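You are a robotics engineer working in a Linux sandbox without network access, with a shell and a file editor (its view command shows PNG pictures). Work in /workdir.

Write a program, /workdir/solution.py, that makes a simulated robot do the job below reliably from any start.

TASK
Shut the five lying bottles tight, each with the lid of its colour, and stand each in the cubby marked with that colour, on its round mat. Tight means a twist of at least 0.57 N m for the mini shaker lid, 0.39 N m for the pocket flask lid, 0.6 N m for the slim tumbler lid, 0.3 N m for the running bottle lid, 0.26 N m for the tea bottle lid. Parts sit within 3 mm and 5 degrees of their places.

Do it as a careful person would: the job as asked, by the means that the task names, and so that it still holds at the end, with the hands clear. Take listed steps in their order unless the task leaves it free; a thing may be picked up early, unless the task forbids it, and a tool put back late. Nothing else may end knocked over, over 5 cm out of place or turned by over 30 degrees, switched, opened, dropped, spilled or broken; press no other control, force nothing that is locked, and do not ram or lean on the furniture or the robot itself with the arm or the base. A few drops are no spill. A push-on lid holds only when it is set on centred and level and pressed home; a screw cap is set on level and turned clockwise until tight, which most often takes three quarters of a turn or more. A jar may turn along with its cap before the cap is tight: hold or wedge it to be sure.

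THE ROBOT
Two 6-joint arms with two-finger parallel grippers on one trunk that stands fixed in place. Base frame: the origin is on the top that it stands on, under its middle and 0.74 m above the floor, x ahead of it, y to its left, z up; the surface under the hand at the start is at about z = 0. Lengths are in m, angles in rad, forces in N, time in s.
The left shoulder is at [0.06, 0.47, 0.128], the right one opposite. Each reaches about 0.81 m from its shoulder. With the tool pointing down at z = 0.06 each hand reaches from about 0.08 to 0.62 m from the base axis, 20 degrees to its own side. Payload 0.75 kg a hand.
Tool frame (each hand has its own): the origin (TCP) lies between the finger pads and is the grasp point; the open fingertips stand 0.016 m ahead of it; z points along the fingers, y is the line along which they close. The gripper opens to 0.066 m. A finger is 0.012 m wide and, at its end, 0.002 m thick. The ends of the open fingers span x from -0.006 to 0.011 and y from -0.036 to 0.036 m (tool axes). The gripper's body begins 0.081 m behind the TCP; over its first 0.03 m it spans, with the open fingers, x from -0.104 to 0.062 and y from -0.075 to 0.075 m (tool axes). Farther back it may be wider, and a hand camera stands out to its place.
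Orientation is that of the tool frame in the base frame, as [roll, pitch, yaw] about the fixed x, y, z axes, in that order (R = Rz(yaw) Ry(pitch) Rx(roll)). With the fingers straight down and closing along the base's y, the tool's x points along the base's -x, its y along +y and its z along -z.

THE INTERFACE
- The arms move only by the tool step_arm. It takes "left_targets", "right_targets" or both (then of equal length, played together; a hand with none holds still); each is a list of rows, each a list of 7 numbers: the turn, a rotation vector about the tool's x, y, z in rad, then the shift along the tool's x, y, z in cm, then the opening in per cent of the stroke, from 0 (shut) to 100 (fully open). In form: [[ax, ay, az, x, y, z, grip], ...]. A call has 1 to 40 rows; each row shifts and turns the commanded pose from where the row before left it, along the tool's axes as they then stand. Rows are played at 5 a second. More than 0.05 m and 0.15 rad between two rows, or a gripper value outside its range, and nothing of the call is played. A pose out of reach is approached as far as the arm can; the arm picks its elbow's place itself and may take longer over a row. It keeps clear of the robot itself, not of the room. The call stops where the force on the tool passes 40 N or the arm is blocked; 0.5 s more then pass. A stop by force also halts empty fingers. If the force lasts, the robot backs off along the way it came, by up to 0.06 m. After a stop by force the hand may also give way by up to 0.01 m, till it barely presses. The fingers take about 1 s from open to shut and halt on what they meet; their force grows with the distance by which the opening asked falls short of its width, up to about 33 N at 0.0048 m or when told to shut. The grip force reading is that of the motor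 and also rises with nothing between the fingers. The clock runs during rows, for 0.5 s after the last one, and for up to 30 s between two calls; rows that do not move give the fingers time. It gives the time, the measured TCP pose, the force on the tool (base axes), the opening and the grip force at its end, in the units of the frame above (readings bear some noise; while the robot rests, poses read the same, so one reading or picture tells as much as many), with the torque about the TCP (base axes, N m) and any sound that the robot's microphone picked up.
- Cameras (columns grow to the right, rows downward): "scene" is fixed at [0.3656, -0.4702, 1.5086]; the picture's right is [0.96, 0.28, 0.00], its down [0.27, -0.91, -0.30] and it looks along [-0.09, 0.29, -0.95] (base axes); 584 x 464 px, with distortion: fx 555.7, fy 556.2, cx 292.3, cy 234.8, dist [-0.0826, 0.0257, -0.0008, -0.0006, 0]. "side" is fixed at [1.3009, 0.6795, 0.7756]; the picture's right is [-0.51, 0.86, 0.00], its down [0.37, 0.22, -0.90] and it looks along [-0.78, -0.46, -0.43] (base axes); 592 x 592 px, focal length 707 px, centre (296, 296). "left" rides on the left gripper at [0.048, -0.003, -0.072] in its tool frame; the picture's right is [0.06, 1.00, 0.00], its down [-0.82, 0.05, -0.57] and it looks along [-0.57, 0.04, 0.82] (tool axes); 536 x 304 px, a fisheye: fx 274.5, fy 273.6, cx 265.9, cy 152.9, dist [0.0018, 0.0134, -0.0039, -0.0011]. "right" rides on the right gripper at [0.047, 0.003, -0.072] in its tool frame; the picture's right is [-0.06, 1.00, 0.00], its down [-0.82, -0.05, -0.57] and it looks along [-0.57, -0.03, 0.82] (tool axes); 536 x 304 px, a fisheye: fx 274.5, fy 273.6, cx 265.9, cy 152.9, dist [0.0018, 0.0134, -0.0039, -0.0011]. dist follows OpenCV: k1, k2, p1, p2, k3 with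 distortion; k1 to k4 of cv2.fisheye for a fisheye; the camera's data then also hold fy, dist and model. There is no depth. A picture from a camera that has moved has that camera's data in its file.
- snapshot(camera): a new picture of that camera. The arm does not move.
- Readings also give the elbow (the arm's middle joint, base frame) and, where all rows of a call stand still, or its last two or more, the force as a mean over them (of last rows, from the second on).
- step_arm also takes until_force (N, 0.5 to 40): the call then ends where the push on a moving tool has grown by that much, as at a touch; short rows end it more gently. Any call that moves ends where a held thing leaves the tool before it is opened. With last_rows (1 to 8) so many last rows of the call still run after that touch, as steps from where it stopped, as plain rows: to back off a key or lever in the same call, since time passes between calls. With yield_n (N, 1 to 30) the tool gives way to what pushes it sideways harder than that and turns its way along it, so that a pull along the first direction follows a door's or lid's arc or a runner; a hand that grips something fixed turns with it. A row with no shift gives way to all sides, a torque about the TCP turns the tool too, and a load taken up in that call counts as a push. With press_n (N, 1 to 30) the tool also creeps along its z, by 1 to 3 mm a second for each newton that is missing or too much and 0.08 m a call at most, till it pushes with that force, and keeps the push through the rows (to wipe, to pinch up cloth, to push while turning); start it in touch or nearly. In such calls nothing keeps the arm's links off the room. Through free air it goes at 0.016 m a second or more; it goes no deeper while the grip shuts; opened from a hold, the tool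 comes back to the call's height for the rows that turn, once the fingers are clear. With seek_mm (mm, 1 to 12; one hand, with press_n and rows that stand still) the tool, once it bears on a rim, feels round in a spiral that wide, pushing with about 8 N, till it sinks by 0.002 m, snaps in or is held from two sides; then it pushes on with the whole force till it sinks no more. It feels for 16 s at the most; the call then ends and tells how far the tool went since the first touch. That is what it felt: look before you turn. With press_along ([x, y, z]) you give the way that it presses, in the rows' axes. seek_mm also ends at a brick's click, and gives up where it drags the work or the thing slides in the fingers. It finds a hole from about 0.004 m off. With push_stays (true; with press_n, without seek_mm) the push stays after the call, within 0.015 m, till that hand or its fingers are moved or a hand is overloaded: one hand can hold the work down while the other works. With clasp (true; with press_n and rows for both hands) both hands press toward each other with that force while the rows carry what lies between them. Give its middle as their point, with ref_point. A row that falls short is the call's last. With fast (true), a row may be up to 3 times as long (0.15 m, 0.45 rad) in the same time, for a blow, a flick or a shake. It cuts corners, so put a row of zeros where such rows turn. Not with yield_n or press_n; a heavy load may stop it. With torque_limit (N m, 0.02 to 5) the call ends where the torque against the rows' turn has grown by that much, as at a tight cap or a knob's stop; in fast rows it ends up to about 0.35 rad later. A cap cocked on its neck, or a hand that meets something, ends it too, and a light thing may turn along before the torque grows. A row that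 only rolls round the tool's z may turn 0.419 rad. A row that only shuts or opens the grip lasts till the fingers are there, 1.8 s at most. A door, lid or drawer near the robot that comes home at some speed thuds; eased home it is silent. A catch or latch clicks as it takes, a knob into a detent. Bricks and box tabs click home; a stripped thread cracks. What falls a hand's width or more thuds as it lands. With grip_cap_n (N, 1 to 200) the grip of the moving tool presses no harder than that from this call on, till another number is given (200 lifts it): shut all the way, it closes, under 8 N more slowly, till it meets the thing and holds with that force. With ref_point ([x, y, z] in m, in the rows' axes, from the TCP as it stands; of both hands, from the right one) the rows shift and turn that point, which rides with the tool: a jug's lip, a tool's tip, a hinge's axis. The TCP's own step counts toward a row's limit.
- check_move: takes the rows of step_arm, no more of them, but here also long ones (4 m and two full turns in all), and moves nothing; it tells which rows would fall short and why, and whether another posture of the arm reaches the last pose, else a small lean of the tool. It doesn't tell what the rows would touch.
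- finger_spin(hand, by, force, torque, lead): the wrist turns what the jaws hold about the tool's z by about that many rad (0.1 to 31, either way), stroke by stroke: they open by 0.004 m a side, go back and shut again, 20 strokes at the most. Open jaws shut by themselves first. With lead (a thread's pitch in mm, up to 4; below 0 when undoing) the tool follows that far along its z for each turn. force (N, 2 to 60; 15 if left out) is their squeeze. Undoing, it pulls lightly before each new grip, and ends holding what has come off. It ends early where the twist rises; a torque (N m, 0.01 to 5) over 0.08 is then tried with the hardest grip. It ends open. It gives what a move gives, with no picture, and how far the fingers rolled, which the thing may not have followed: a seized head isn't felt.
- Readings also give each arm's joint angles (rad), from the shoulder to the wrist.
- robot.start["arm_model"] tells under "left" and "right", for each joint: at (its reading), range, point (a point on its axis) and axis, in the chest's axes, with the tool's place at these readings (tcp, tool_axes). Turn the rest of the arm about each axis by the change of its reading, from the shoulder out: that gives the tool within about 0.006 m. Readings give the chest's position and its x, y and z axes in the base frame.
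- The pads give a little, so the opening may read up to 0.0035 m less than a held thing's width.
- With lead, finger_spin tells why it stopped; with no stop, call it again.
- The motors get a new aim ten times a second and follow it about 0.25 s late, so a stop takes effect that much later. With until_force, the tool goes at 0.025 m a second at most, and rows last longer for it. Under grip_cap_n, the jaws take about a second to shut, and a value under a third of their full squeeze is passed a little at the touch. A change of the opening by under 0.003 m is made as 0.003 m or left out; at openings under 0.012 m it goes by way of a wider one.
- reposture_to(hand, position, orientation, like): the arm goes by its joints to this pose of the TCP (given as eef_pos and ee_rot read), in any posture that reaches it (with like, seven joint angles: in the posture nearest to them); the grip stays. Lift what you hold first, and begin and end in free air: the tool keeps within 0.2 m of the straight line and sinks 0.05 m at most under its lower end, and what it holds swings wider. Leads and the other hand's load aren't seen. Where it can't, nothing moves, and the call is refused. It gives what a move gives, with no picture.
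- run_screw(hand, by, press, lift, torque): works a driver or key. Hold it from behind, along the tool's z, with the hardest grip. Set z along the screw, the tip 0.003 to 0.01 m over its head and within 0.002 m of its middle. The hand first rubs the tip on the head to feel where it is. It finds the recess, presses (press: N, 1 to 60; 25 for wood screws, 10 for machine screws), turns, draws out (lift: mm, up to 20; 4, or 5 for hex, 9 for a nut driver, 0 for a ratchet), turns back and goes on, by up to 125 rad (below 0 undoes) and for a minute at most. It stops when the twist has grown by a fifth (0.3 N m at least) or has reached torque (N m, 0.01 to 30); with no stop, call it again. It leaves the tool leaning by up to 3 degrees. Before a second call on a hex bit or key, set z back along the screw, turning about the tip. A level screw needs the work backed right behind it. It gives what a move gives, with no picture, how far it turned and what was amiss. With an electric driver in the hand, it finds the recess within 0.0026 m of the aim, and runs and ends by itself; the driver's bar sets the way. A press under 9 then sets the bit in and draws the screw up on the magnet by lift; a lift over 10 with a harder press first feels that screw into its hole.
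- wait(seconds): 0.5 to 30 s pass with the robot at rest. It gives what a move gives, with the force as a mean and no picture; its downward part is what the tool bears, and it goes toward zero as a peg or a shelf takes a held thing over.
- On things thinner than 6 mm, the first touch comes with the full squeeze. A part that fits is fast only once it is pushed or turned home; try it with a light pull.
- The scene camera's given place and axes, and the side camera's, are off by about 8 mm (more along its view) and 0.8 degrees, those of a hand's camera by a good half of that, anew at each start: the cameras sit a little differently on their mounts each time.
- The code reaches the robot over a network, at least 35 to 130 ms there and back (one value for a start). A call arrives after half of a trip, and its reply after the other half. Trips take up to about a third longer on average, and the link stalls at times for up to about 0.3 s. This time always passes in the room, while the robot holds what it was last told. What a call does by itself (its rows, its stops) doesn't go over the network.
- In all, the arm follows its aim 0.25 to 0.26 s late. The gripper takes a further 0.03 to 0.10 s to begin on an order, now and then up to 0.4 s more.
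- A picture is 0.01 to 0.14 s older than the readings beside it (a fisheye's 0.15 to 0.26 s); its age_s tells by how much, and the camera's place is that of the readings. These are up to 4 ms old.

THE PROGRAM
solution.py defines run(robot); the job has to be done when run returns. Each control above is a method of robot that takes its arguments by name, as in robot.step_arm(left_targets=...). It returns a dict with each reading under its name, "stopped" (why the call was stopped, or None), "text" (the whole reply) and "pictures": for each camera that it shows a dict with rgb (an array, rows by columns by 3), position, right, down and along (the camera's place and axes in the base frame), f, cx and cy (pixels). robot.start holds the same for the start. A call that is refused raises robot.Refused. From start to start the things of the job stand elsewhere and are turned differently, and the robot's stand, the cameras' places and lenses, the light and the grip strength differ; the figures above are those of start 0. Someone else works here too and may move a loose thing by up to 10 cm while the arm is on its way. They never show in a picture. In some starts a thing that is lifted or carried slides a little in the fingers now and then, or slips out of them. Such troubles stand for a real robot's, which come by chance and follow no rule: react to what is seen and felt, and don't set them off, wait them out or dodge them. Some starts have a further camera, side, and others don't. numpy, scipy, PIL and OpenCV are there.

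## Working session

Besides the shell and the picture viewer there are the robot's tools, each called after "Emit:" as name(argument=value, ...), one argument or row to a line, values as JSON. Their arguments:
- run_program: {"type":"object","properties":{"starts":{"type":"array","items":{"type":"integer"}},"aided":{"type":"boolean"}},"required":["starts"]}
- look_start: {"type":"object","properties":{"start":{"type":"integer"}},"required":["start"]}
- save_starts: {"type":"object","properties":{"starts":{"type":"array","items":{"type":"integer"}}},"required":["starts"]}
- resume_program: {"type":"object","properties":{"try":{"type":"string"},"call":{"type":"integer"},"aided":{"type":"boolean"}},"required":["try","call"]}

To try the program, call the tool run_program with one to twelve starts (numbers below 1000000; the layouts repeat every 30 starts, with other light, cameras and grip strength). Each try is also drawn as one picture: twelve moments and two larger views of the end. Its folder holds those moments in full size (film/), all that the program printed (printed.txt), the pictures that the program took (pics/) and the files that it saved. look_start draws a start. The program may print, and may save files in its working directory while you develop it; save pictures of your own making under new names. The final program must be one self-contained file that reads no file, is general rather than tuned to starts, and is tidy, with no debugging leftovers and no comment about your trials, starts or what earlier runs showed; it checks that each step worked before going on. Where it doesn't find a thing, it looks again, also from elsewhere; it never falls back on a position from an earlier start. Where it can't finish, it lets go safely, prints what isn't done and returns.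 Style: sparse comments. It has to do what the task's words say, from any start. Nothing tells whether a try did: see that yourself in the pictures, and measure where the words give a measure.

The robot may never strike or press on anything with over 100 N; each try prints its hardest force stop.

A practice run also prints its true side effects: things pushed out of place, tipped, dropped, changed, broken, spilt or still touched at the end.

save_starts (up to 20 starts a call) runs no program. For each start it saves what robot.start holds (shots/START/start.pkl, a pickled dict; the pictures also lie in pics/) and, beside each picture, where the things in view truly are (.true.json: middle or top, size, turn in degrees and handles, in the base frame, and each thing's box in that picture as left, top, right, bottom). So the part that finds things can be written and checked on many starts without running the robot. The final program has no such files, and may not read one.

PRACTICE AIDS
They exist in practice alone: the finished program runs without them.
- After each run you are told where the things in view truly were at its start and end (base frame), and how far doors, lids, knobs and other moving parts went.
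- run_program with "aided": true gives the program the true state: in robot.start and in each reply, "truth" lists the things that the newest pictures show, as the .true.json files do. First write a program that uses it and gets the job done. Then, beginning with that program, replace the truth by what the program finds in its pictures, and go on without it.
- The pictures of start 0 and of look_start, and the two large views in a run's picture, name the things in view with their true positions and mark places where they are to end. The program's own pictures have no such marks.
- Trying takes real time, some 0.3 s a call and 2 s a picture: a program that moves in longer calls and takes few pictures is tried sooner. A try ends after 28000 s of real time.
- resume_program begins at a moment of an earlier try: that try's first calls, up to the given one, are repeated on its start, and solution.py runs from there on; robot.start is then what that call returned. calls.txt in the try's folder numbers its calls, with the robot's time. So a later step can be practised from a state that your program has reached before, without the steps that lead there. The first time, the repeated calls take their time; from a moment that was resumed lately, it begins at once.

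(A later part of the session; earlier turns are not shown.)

```bash
cd /workdir; ls src dev | head -80; wc -l src/*
```

```text
dev:
__pycache__
a1.py
a2.py
a3.py
a4.py
aid.py
ba.py
base.py
build.py
cam0.py
carve.py
col.py
core.py
core_019.py
core_old.py
cub.py
d1.py
d2.py
d3.py
dim1.py
dim2.py
dist.py
ed.py
est.py
est2.py
events.py
ex1.py
ex2.py
ex3.py
ex4.py
ex5.py
ex6.py
f1.py
fa.py
ff.py
fin.py
fin2.py
fing.npy
fing.py
fric.py
g.sh
hull.pkl
inch.py
j1.py
jl.py
ke.py
kp.py
ld.py
mont.py
mz.py
o1.py
o2.py
o3.py
o4.py
o5.py
o6.py
o7.py
ov.py
p1.py
par.pkl
pk.py
poses6.pkl
prof.pkl
r1.py
rd.py
rep.py
show.py
shp.py
sidepics.pkl
sim.py
sl2.py
slip.py
so.py
t1.py
t10.py
t2.py
t3.py
t4.py
t5.py
  171 src/10_geometry.py
  361 src/20_vision.py
  213 src/30_world.py
  285 src/40_motion.py
  329 src/50_scene.py
  183 src/55_plans.py
  522 src/60_task.py
 2064 total
```

```bash
cd /workdir; sed -n 1,420p src/60_task.py
```

```text
# ---------------------------------------------------------------- the steps of the job

def parked(side):
    return aim([0.27, 0.55 * SIDE[side], 0.3], 0, 90 * DEG)


def lookouts(side, tour):
    """Poses from which a hand's camera sees its half of the table, a little different on each tour."""
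    s = SIDE[side]
    elsewhere = shift([0, (0, 0.07, -0.03)[tour % 3] * s, 0])
    return [elsewhere @ aim([0.38, 0.37 * s, 0.24], 0, 105 * DEG),
            elsewhere @ aim([0.38, 0.12 * s, 0.25], -60 * s * DEG, 90 * DEG, -1.2 * s),
            elsewhere @ aim([0.37, 0.2 * s, 0.24], -145 * s * DEG, 30 * DEG, np.pi)]


class Job:
    PATIENCE = 5  # setbacks in a row without progress

    def __init__(self, robot):
        self.world, self.troubles = World(robot), (Trouble, robot.Refused)
        self.arms, self.bottles, self.lids = self.world.arms, self.world.bottles, self.world.lids
        self.fixed = [name for name in self.world.cameras if name not in SIDE]
        self.tours, self.slipping = 0, []

    def attempt(self, step, *arguments):
        try:
            step(*arguments)
            return True
        except self.troubles as trouble:
            print('Setback:', trouble)
            return False

    # ------------------------------------------------------------ looking

    def park(self, *arms):
        for arm in arms:
            if apart(arm.T, parked(arm.side))[0] > 0.06:
                arm.travel(parked(arm.side))

    def scan(self, name):
        world = self.world
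        world.snapshot(name)
        if world.rack.shape.order or world.find_rack(name):
            world.study(name)
            for tint, bottle in self.bottles.items():
                if bottle.capped and not bottle.tight and world.find(name, self.lids[tint]):
                    bottle.shape, bottle.turned = bottle.model.bottle, 0

    def survey(self):
        world = self.world
        for name in self.fixed:
            if not world.rack.shape.order:
                world.find_rack(name)
        self.park(*self.arms.values())
        for name in self.fixed:
            if name == self.fixed[0] or not all(thing.found for thing in world.wanted):
                self.scan(name)
        for arm in self.arms.values():
            for T in lookouts(arm.side, self.tours):
                if self.attempt(arm.travel, T):
                    self.scan(arm.side)
            self.park(arm)
        self.tours += 1
        if not world.rack.shape.order:
            raise Trouble('the cubbies are not in sight')
        for bottle in self.bottles.values():
            if bottle.tight and not bottle.found:  # a cubby hides it from all but a look from straight ahead
                bottle.rest_at(cubby(world, bottle, 0), 0.005)

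    def sees(self, arm, thing):
        """Looks through a hand's camera; false if the thing should show in it and does not."""
        for _ in range(2):
            seen = self.world.look(arm.side).get(thing)
            if thing.found and (not seen or seen.support > max(0.5 * seen.against, 0.15 * seen.count - 5)):
                return True
        thing.found = bool(thing.parent)
        return False

    def watch(self, arm, thing):
        if not self.sees(arm, thing):
            raise Trouble('the %s is not where it should be' % thing.name)

    # ------------------------------------------------------------ taking and setting down

    def squeeze(self, arm, thing, height):
        arm.grip(0)
        if not -0.006 < arm.width - thing.shape.girth(height) < 0.003:
            raise Trouble('the %s hand did not get hold of the %s' % (arm.side, thing.name))

    def close_on(self, arm, thing, grip, toward):
        """Shuts the fingers on a thing that lies between them."""
        T = twirled(thing.T, toward) @ grip
        if apart(arm.T, T)[0] > 0.035:
            raise Trouble('the %s is not between the fingers' % thing.name)
        arm.settle(T)
        self.squeeze(arm, thing, grip[2, 3])
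        self.attach(arm, thing, grip, toward)

    def attach(self, arm, thing, grip, toward):
        T = inverse(arm.T) @ twirled(thing.T, toward)
        centred = apply(T, Z * grip[2, 3])
        T = shift(centred * [1, 0, 1]) @ pose(rotation(-T[1, 2] * np.cross(T[:3, 2], Y)), 0) @ shift(-centred) @ T
        thing.put(T, [0.3 * DEG, 0.8 * DEG, 0.3 * DEG, 0.0012, 0.0003, 0.0012], arm.tool, np.zeros(3))
        arm.load = thing

    def release(self, arm, width=OPEN, sigma=0.003):
        self.world.come_to_rest(arm.load, sigma)
        arm.load = None
        arm.grip(width)

    def approach(self, arm, thing, grip, toward):
        """Brings the open fingers round a thing by sight; false if it turns out to have been moved."""
        planned = thing.T

        def stays():
            return (self.sees(arm, thing) and angle_between(thing.T[:3, 2], planned[:3, 2]) < 0.2
                    and np.linalg.norm(thing.middle - apply(planned, thing.shape.middle)) < 0.02)

        def short_by(distance):
            return twirled(thing.T, toward) @ grip @ shift(-Z * distance)

        clear = 0.045 if thing.is_lid or abs(grip[2, 2]) > 0.99 else 0.06
        arm.travel(short_by(clear), 0.015)
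        if not stays():
            return False
        arm.glide(short_by(clear - 0.012))
        if not stays():
            return False
        arm.settle(short_by(clear - 0.015), 0.002)
        arm.glide(short_by(0), 0.04)
        if stays():
            return True
        arm.glide(arm.T @ shift(-Z * clear))
        return False

    def pick(self, arm, thing, grip):
        """Takes a thing and lifts it; if it slips as it rises, it is put back and taken again."""
        for retry in range(4):
            for name in self.fixed:
                if not thing.found:
                    self.world.look(name)
            score, toward = plan_pick(self.world, arm.side, thing, grip, True)
            if score < 0 or not thing.found:
                break
            if self.approach(arm, thing, grip, toward):
                self.close_on(arm, thing, grip, toward)
                start = arm.T
                arm.glide(shift(Z * 0.025) @ start)
                self.watch(arm, thing)
                if not thing.slipped(grip, 0.005 * (1 + retry)):
                    return
                self.lower(arm, start)
                self.release(arm)
                arm.glide(arm.T @ shift(-Z * 0.045))
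        raise Trouble('the %s hand cannot take the %s' % (arm.side, thing.name))

    def lower(self, arm, T):
        """Lowers the hand toward the pose T, step by step, till its load is borne."""
        now = (arm.T - T)[2, 3]
        for height in [*np.arange(0.005, now - 0.006, 0.004)[::-1], *np.arange(-0.002, -0.015, -0.003)]:
            arm.glide(shift(Z * height) @ T, 0.03)
            before, now = now, (arm.T - T)[2, 3]
            if now > height + 0.0015 and (height < 0 or now > before - 0.001):
                return
        raise Trouble('the %s meets nothing to stand on' % arm.load.name)

    def stand(self, arm, T):
        """Carries the load to the upright pose T and lets go of it there."""
        thing = arm.load
        arm.travel(shift(Z * 0.025) @ T @ inverse(thing.local), 0.015)
        self.watch(arm, thing)
        arm.settle(shift(Z * 0.025) @ T @ inverse(thing.local), 0.005)
        self.lower(arm, T @ inverse(thing.local))
        self.release(arm)

    def move(self, thing, side, grip):
        arm = self.arms[side]
        thing.moves += 1
        self.park(self.arms[OTHER[side]])
        self.pick(arm, thing, grip)
        self.put_aside(arm)

    def put_aside(self, arm):
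        thing = arm.load
        value, T = plan_spot(self.world, arm.side, thing, inverse(thing.local), True)
        if value < 0:
            raise Trouble('no place for the %s' % thing.name)
        self.stand(arm, T)
        arm.glide(arm.T @ shift(-Z * 0.05))
        self.watch(arm, thing)

    # ------------------------------------------------------------ shutting a bottle

    def shut(self, bottle, side, grip, station):
        holder, screwer, lid = self.arms[side], self.arms[OTHER[side]], self.lids[bottle.model.tint]
        if bottle.capped:
            self.park(screwer)
        else:
            self.park(holder)
            self.pick(screwer, lid, crown_grip(lid))
            screwer.travel(self.waiting_pose(screwer), 0.015)
        self.pick(holder, bottle, grip)
        self.stand(holder, station)
        self.hold(holder, bottle, grip)
        if bottle.capped:
            screwer.travel(self.crown(bottle, SWEEP[0], 0.035), 0.01)
            self.watch(screwer, bottle)
            screwer.settle(self.crown(bottle, SWEEP[0], 0.03), 0.002)
        else:
            self.set_on(screwer, bottle, lid)
        self.screw(screwer, bottle, grip)
        screwer.glide(shift(Z * 0.035) @ screwer.T)
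        self.release(holder)
        holder.glide(holder.T @ shift(-Z * 0.055))
        self.watch(holder, bottle)

    def hold(self, arm, bottle, grip):
        """Grips the standing bottle a little deep, where the fingers resist a twist best."""
        self.watch(arm, bottle)
        self.close_on(arm, bottle, grip @ shift(Z * 0.004), arm.T[:3, 2])

    def waiting_pose(self, arm):
        poses = placed(*grid([0.34, 0.38, 0.42], np.array([0.18, 0.24, 0.3]) * SIDE[arm.side]), 0.19) @ grip_at(0, 90)
        return poses[arm.space().rating(poses).argmax()]

    def crown(self, bottle, heading, above=0.0):
        return twirled(bottle.T, level(heading)) @ shift(Z * above) @ crown_grip(bottle)

    def set_on(self, arm, bottle, lid):
        """Sets the held lid on the bottle's neck."""
        heading, mouth = 20 * DEG * SIDE[arm.side], bottle.shape.height

        def over(height, aside=0.0):
            return twirled(bottle.T, level(heading)) @ shift([0, aside, mouth + height]) @ inverse(lid.local)

        def sunk():
            return apply(inverse(bottle.T), lid.T[:3, 3])[2] < mouth - 0.0055

        for _ in range(3):
            arm.travel(over(0.014, 0.04 * SIDE[arm.side]), 0.01)
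            self.watch(arm, bottle)
            arm.glide(over(0.008))
            for _ in range(2):
                self.watch(arm, lid)
                arm.settle(over(0.005))
            arm.glide(over(-0.009), 0.02)
            if not sunk():
                arm.glide(shift(-Z * 0.003) @ arm.T, 0.02)
            if not sunk():
                arm.play([], 2, press_n=6, seek_mm=5)
            if sunk():
                self.world.centre(lid, bottle, mouth, [0, 1])
                arm.load, bottle.shape, lid.found = None, bottle.model.shut, False
                return
            arm.settle(over(0.016), 0.004)
            lid.unsettle(0.003)
            bottle.unsettle(0.001)
        raise Trouble('the %s does not go onto the neck' % lid.name)

    def take_crown(self, arm, bottle):
        """Takes the lid afresh, at the start of a stroke."""
        above = max(0, bottle.model.travel - bottle.model.lead * bottle.turned) - 0.002
        arm.grip(OPEN)
        arm.settle(self.crown(bottle, arm.heading, above), 0.003)
        arm.roll(arm.heading - SWEEP[0], 0.35)
        arm.settle(self.crown(bottle, SWEEP[0], above), 0.002)
        height = crown_grip(bottle)[2, 3]
        self.squeeze(arm, bottle, height)
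        self.world.centre(arm.tool, bottle, height, [1])

    def stroke(self, arm, bottle, end, **options):
        start = arm.heading
        stopped = arm.roll(start - end, 0.13, bottle.model.lead, **options)
        bottle.turned += start - arm.heading
        return stopped

    def tighten(self, arm, holder, twist):
        """Bears down on the lid and turns it slowly; tells whether it took the twist, or else turned freely."""
        bottle, width, force = holder.load, holder.width, 30 * twist * Z
        arm.push(-force)
        reached = arm.roll(0.3, 0.02, torque_limit=twist)
        loose = not reached and arm.twist < 0.33
        if reached:
            arm.roll(0.07, 0.015)  # a stop makes the wrist spring back, so end on a forward twist
        else:
            arm.push(force)
        bottle.rest = shift(Z * (holder.width - width) / Fingers.TAPER) @ bottle.rest  # it rolls in between the fingers
        arm.grip(OPEN)
        return reached, loose

    def screw(self, arm, bottle, grip):
        """Turns the lid clockwise, stroke by stroke, till it takes its twist with a margin."""
        holder, margins, snug = self.arms[OTHER[arm.side]], [1.2, 1.17, 1.13, 1.1, 1.07, 1.04], False
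        for _ in range(16):
            self.take_crown(arm, bottle)
            if not snug:
                snug = self.stroke(arm, bottle, SWEEP[-1], torque_limit=0.15)
                if snug and bottle.turned < 4:  # too early to be tight: it has caught
                    self.stroke(arm, bottle, SWEEP[0])
                    snug = False
                continue
            reached, loose = self.tighten(arm, holder, margins[0] * bottle.model.twist)
            if loose:
                snug = False
            elif reached or len(margins) == 1:
                bottle.tight = True
                self.slipping += [bottle] * (not reached)
                return
            else:
                margins.pop(0)
                self.release(holder)
                self.hold(holder, bottle, grip)
        raise Trouble('the %s lid does not get tight' % bottle.model.name)

    # ------------------------------------------------------------ standing a bottle in its cubby

    def off_mat(self, bottle):
        return (bottle.T - cubby(self.world, bottle, 0))[:3, 3] * [1, 1, 0]

    def slide(self, arm, place, grip, way, start, end):
        poses = lane(place, grip, way, np.linspace(start, end, 9))
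        path = solve_joints(arm.side, poses)
        if not followable(path):
            raise Trouble('the %s arm cannot follow the way to the cubby' % arm.side)
        if end < start:
            arm.settle(poses[0], 0.002)
        arm.follow(path, 0.04)
        if apart(arm.T, poses[-1])[0] > 0.014:
            raise Trouble('the %s hand is held back on the way to the cubby' % arm.side)

    def carry_in(self, arm, heading):
        bottle, grip = arm.load, inverse(arm.load.local)

        def hover():
            return shift(Z * HOVER) @ cubby(self.world, bottle, heading)

        room, way = plan_lane(self.world, arm.side, bottle, grip, hover(), True)
        if room < -0.004:
            raise Trouble('the way to the %s cubby is not free' % bottle.model.tint)
        arm.travel(lane(hover(), grip, way, np.ones(1))[0], 0.012)
        for start, end in ((1, 0.8), (0.8, 0.4), (0.4, 0)):
            self.watch(arm, bottle)
            if bottle.slipped(grip):
                raise Trouble('the %s has slipped in the fingers' % bottle.name)
            self.slide(arm, hover(), inverse(bottle.local), way, start, end)

    def seat(self, arm, heading, bias):
        """Lowers the load onto its mat, and again if it strays on the way down."""
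        bottle, stray = arm.load, np.zeros(3)
        for retry in range(9):
            if retry:
                arm.settle(shift(Z * 0.008) @ arm.T, 0.003)
            bottle.unsettle(0.0007)
            self.watch(arm, bottle)
            aimed = shift(-bias - stray) @ cubby(self.world, bottle, heading)
            arm.settle(shift(Z * 0.006) @ aimed @ inverse(bottle.local), 0.0015)
            self.lower(arm, aimed @ inverse(bottle.local))
            miss = self.off_mat(bottle) + bias
            if np.linalg.norm(miss) < 0.001 + 0.00015 * retry:
                return
            stray += miss / 5

    def shelve(self, bottle, side, grip, heading):
        world, arm, bias = self.world, self.arms[side], np.zeros(3)

        def place():
            return twirled(bottle.T, cubby(world, bottle, heading)[:3, 0])

        def reach(*shares):
            for start, end in zip(shares, shares[1:]):
                self.slide(arm, place(), grip, way, start, end)
                self.watch(arm, bottle)

        self.park(self.arms[OTHER[side]])
        if world.floor(bottle.middle):
            room, way = plan_lane(world, side, bottle, grip, place(), False)
            arm.travel(lane(place(), grip, way, np.ones(1))[0], 0.012)
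            arm.grip(release_width(bottle, grip))
            self.watch(arm, bottle)
            reach(1, 0.6)
        else:
            self.pick(arm, bottle, grip)
            heading = max(heading + np.array([0, -1, 1, -2, 2]) * DEG,
                          key=lambda h: min(FEASIBLE, cubby_room(world, side, bottle, inverse(bottle.local), h)))
            self.carry_in(arm, heading)
        for retry in itertools.count():
            if arm.load:
                self.seat(arm, heading, bias)
                self.release(arm, release_width(bottle, grip))
                room, way = plan_lane(world, side, bottle, grip, place(), False)
                reach(0, 0.6)
                bias = (bias + self.off_mat(bottle) / 2).clip(-0.003, 0.003)
            tolerance = 0.0015 + 0.0002 * retry + 0.0005 * (bottle.setbacks + (room < 0))
            if np.linalg.norm(self.off_mat(bottle)) < min(tolerance, 0.0024) or retry == 5:
                break
            reach(0.6, 0.35, 0)
            self.close_on(arm, bottle, grip, place()[:3, 0])
            arm.settle(shift(Z * 0.008) @ arm.T, 0.003)
        reach(0.6, 1)
        arm.grip(OPEN)
        bottle.shelved = bottle.lean == UPRIGHT and np.linalg.norm(self.off_mat(bottle)) < 0.0025
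        if not bottle.shelved:
            raise Trouble('the %s is off its mat' % bottle.name)

    # ------------------------------------------------------------ choosing what to do

    def direct_step(self):
        """The shelving or shutting that is best done next, and how much room it has."""
        world = self.world
        pending = [bottle for bottle in self.bottles.values() if bottle.found and not bottle.shelved]
        pending = [bottle for bottle in pending if bottle.setbacks <= 1 + min(b.setbacks for b in pending)]
        for bottle in sorted(pending, key=lambda b: abs(b.middle[1])):
            if bottle.tight and bottle.lean == UPRIGHT:
                score, plan = plan_shelving(world, bottle)
                if score > FEASIBLE:
                    return np.inf, self.shelve, plan
        ready = [b for b in pending if not b.tight and (b.capped or self.lids[b.model.tint].found)]
        score, plan = max((plan_shutting(world, bottle) for bottle in ready), default=(-1, None),
```

```bash
cd /workdir; sed -n 420,530p src/60_task.py; cat dev/g.sh; cat dev/wrap.py
```

```text
        score, plan = max((plan_shutting(world, bottle) for bottle in ready), default=(-1, None),
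                          key=lambda p: (p[0] > ROOMY and porch_free(world, p[1][0]), p[0]))
        return score, self.shut, plan

    def room_after(self, thing, spot):
        """How much room the next direct step would have with a thing moved to a spot."""
        saved, state = self.world.belief.copy(), dict(vars(thing))
        thing.rest_at(spot, 0)
        score = self.direct_step()[0]
        self.world.belief.restore(saved)
        vars(thing).update(state)
        return score

    def next_step(self):
        world = self.world
        world.look(self.fixed[0])
        for world.nudge in (0.0, 0.016):
            score, step, plan = self.direct_step()
            movable = [t for t in world.things if not t.shelved and t.moves < 4 and not world.floor(t.middle)]
            for thing in movable if score < np.inf else ():
                if thing.tight and (thing.lean != UPRIGHT or abs(thing.middle[1]) < 0.3):
                    value, move, _ = plan_moving(world, thing)
                    if value > 0:
                        return self.move, move
            if score > ROOMY:
                return step, plan
            clearing = []
            for thing in sorted(movable, key=lambda t: 0.2 * t.moves + abs(t.middle[1])):
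                value, move, spot = plan_moving(world, thing)
                if value > 0 and self.room_after(thing, spot) > max(score, FEASIBLE) + 0.002:
                    return self.move, move
                if value > 0 and not thing.moves:
                    clearing.append(move)
            if score > FEASIBLE:
                return step, plan
            if clearing and (world.nudge or abs(clearing[0][0].middle[1]) < 0.25):
                return self.move, clearing[0]
        raise Trouble('nothing more is in sight and within reach')

    # ------------------------------------------------------------ getting over a setback

    def free_hand(self, arm):
        """Lets go of what stands by itself, notes a drop, and backs off."""
        if arm.load:
            arm.grip(0)
            if arm.width < 0.02:
                self.release(arm, 0, 0.012)
            elif self.world.borne(arm.load):
                self.release(arm, arm.width + 0.008)
        elif arm.width > 0.02 and not arm.opening:
            arm.grip(arm.width + 0.012)
        arm.withdraw()

    def put_down_here(self, arm):
        """Lowers the load straight down till it is borne, and lets go."""
        spheres = arm.load.shape.spheres()
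        height = (apply(arm.load.T, spheres[:, :3])[:, 2] - spheres[:, 3]).min() - self.world.floor(arm.load.middle)
        self.attempt(lambda: arm.glide(shift(-Z * (height + 0.004)) @ arm.T, 0.03, until_force=15))
        self.release(arm, OPEN, 0.012)
        arm.withdraw()

    def let_go(self):
        """Sets down whatever is still held and takes both hands out of the way."""
        for arm in sorted(self.arms.values(), key=lambda arm: -arm.T[2, 3]):
            self.attempt(self.free_hand, arm)
        for arm in sorted(self.arms.values(), key=lambda arm: 1 + arm.load.is_lid if arm.load else 0):
            for step in (self.put_aside, self.put_aside, self.put_down_here):
                if arm.load and not self.attempt(step, arm):
                    self.attempt(self.free_hand, arm)
            if not self.attempt(self.park, arm):
                self.attempt(arm.withdraw)
            if not arm.load and arm.opening < 100:
                self.attempt(arm.grip, OPEN)

    def work(self):
        self.survey()
        while not all(bottle.shelved for bottle in self.bottles.values()):
            step, (thing, *plan) = self.next_step()
            try:
                step(thing, *plan)
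            except self.troubles:
                thing.setbacks += 1
                raise
            thing.setbacks = 0

    def progress(self):
        return sum(bottle.capped + bottle.tight + int(bottle.shelved) for bottle in self.bottles.values())


def run(robot):
    job, best, setbacks = Job(robot), 0, 0
    while setbacks < job.PATIENCE and not job.attempt(job.work):
        setbacks = 1 if job.progress() > best else setbacks + 1
        best = max(best, job.progress())
        job.let_go()
    job.let_go()
    for bottle in job.bottles.values():
        if not bottle.tight:
            print('Not done: the %s is not shut tight.' % bottle.name)
        if bottle in job.slipping:
            print('Not sure: the %s slipped in the fingers before its lid took the full twist.' % bottle.name)
        if not bottle.shelved:
            print('Not done: the %s is not on its mat.' % bottle.name)
#!/bin/bash
# g.sh RUN from to [width]
awk -v a=$2 -v b=$3 '($1 ~ /^[0-9]+$/ && $1>=a && $1<=b)' /workdir/runs/$1/debug.txt | cut -c1-${4:-170}
"""dev harness: logs, overlays, errors against the truth, saved states"""
import core, pickle, time, builtins, traceback
from core import *
from base import Log
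from aid import truth_frame,diff
np.set_printoptions(precision=2,suppress=True,linewidth=200)
G={}
def note(*a): builtins.print(G['r'].n,*a,file=G['f'],flush=True)
def say(*a):
    note(*a)
    if a[0] in ('Setback:',) or str(a[0]).startswith('Not'): builtins.print(G['r'].n,*[str(x)[:150] for x in a])
    if a[0]=='Setback:': note(traceback.format_exc(limit=-4))
core.print=say
def short(t): return t.shape.tint[:2]+('L' if t.shape is t.model.lid else 'S' if t.shape is t.model.shut else '') if hasattr(t,'model') else 'rack'
_snap=World.snapshot
def snap(w,name):
    res=w.robot.snapshot(camera=name); w.views[name]=View(res['pictures'][name],w.views[name].white); G['truth']={t['name']:t for t in res.get('truth',[])}
World.snapshot=snap
_study=World.study
def study(w,name):
    T0=w.cameras[name].T; S=_study(w,name); out=[]
    for t,x in S.items():
        if x.support+x.against<8: continue
        e=''; tr=G.get('truth',{}).get(getattr(t,'name',0))
        if tr and t.found:
            sh,T=truth_frame(tr)
            if 'lid' in t.name: T=shift([*tr['centre'][:2],tr['foot_top_z'][0]])
            e='(%.0f,%.0f,%.0f'%tuple((t.T-T)[:3,3]*1000)+('|%.0fd)'%(angle_between(t.T[:3,2],T[:3,2])/DEG) if angle_between(t.T[:3,2],T[:3,2])>1.5*DEG else ')')
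        out.append('%s%s:%d/%d%s'%(short(t),'*'*bool(t.parent),x.support,x.against,e))
    note('look',name,'d%.1f'%(apart(T0,w.cameras[name].T)[0]*1000),' '.join(out),' '.join('MISS '+short(t) for t in w.wanted if not t.found))
    if S: np.save('dbg_%03d.npy'%w.robot.n,np.vstack([np.c_[x.pixels,np.where(x.sure<.3,0,1+(np.abs(x.miss)>1))] for x in S.values()]))
    return S
World.study=study
def save(job):
    r=job.world.robot; job.world.robot=None; pickle.dump(job,open('w_%03d.pkl'%r.n,'wb')); job.world.robot=r
def trace(cls,name,keep=False):
    f=getattr(cls,name)
    def g(s,*a,**k):
        note('>',name,*[getattr(x,'side',None) or short(x) for x in a if isinstance(x,(Arm,Thing))])
        if keep: save(s)
        return f(s,*a,**k)
    g.__name__=name; setattr(cls,name,g)
for n in ('pick','stand','close_on','release','put_aside','let_go','survey','seat','carry_in','free_hand','put_down_here','lower'): trace(Job,n)
for n in ('next_step','set_on','screw'): trace(Job,n,True)
_glide=Arm.glide
def glide(a,T,*x,**k):
    _glide(a,T,*x,**k); note('  glide',a.side[0],diff(T,a.T).round(1),'q3 %.2f'%a.q[2])
Arm.glide=glide
_next=Job.next_step
def next_step(j):
    step,plan=_next(j); say('STEP',step.__name__,short(plan[0]),plan[1][0],j.world.reading['clock'],'nudge'*bool(j.world.nudge)); return step,plan
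Job.next_step=next_step
_roll=Arm.roll
def roll(a,angle,step,lead=0.,**k):
    h=a.heading; s=_roll(a,angle,step,lead,**k); o=a.world.arms[OTHER[a.side]]
    if step<.3: note('  roll %.2f of %.2f'%(h-a.heading,angle),k,'STOP'*bool(s),'tw %.2f hw %.1f'%(a.twist,o.width*1000),'turned %.1f'%(o.load.turned if o.load else 0),a.world.reading.get('sound') or '')
    return s
Arm.roll=roll
_call=Arm.call
def call(a,*x,**k):
    r=_call(a,*x,**k)
    if r.get('sound') or r['stopped'] and 'torque_limit' not in k: note('  event',r.get('sound'),r['stopped'])
    if 'seek_mm' in k: note('  seek')
    return r
Arm.call=call
_off=Job.off_mat
def off(j,b):
    d=_off(j,b); note('  off',short(b),'held'*bool(b.parent),(d[:2]*1000).round(1)); return d
Job.off_mat=off
_cs=World.check_slip
def cs(w,name,t):
    r,L=t.rest,t.local; _cs(w,name,t)
    if t.rest is not r: note('  slip',short(t),(np.array(apart(inverse(L),inverse(t.local)))*[1000,1/DEG]).round(1))
World.check_slip=cs
def start(robot):
    G['r']=Log(robot); G['f']=open('debug.txt','w'); G['t']=time.time(); return G['r']
def resume(robot,run,n):
    r=start(robot); r.n=n; job=pickle.load(open('/workdir/runs/%s/w_%03d.pkl'%(run,n),'rb')); job.world.robot=r
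    for t in job.world.wanted:
        m=MODELS[t.model.tint]; t.shape=m.lid if t.shape is t.model.lid else m.shut if t.shape is t.model.shut else m.bottle; t.model=m
    return job
def steps(job,count=99):
    while count and not all(b.shelved for b in job.bottles.values()):
        step,plan=job.next_step(); step(*plan); count-=1
def full(robot,patience=3):
    import events
    r=start(robot); events.install('events.pkl'); Job.PATIENCE=patience
    try: core.run(r)
    except Exception: note(traceback.format_exc()); builtins.print('CRASH',traceback.format_exc(limit=-2)[-500:])
    builtins.print('end',G['r'].n,G['r'].last['clock'],'real %.0f'%(time.time()-G['t']))
def faults(table):
    """dev only: opens the fingers in mid-carry. table: start -> (kind, which, row)"""
    import os
    s=int(os.getcwd().split('start')[-1])
    if s not in table: return
    kind,which,row=table[s]; count=[0]; travel=Arm.travel; call=Arm.call; last=[None]
    def tr(a,T,*x,**k):
        t=a.load
        if t and t.rest is not last[0] and ('L' if t.is_lid else 'S' if t.capped else 'B')==kind and G.get('fresh'):
            G['fresh']=False; count[0]+=1
            if count[0]==which: G['drop']=row
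        return travel(a,T,*x,**k)
    def cl(a,control,*x,**k):
        rows=k.get(a.side+'_targets')
        if G.get('drop') is not None and rows and len(rows)>5:
            r=min(G.pop('drop'),len(rows)-4); say('Not: injected drop of',short(a.load),'row',r,'of',len(rows))
            for q in rows[r:r+3]: q[6]=100
        return call(a,control,*x,**k)
    pick=Job.pick
    def pk(*a,**k): pick(*a,**k); G['fresh']=True
    Arm.travel,Arm.call,Job.pick=tr,cl,pk
```

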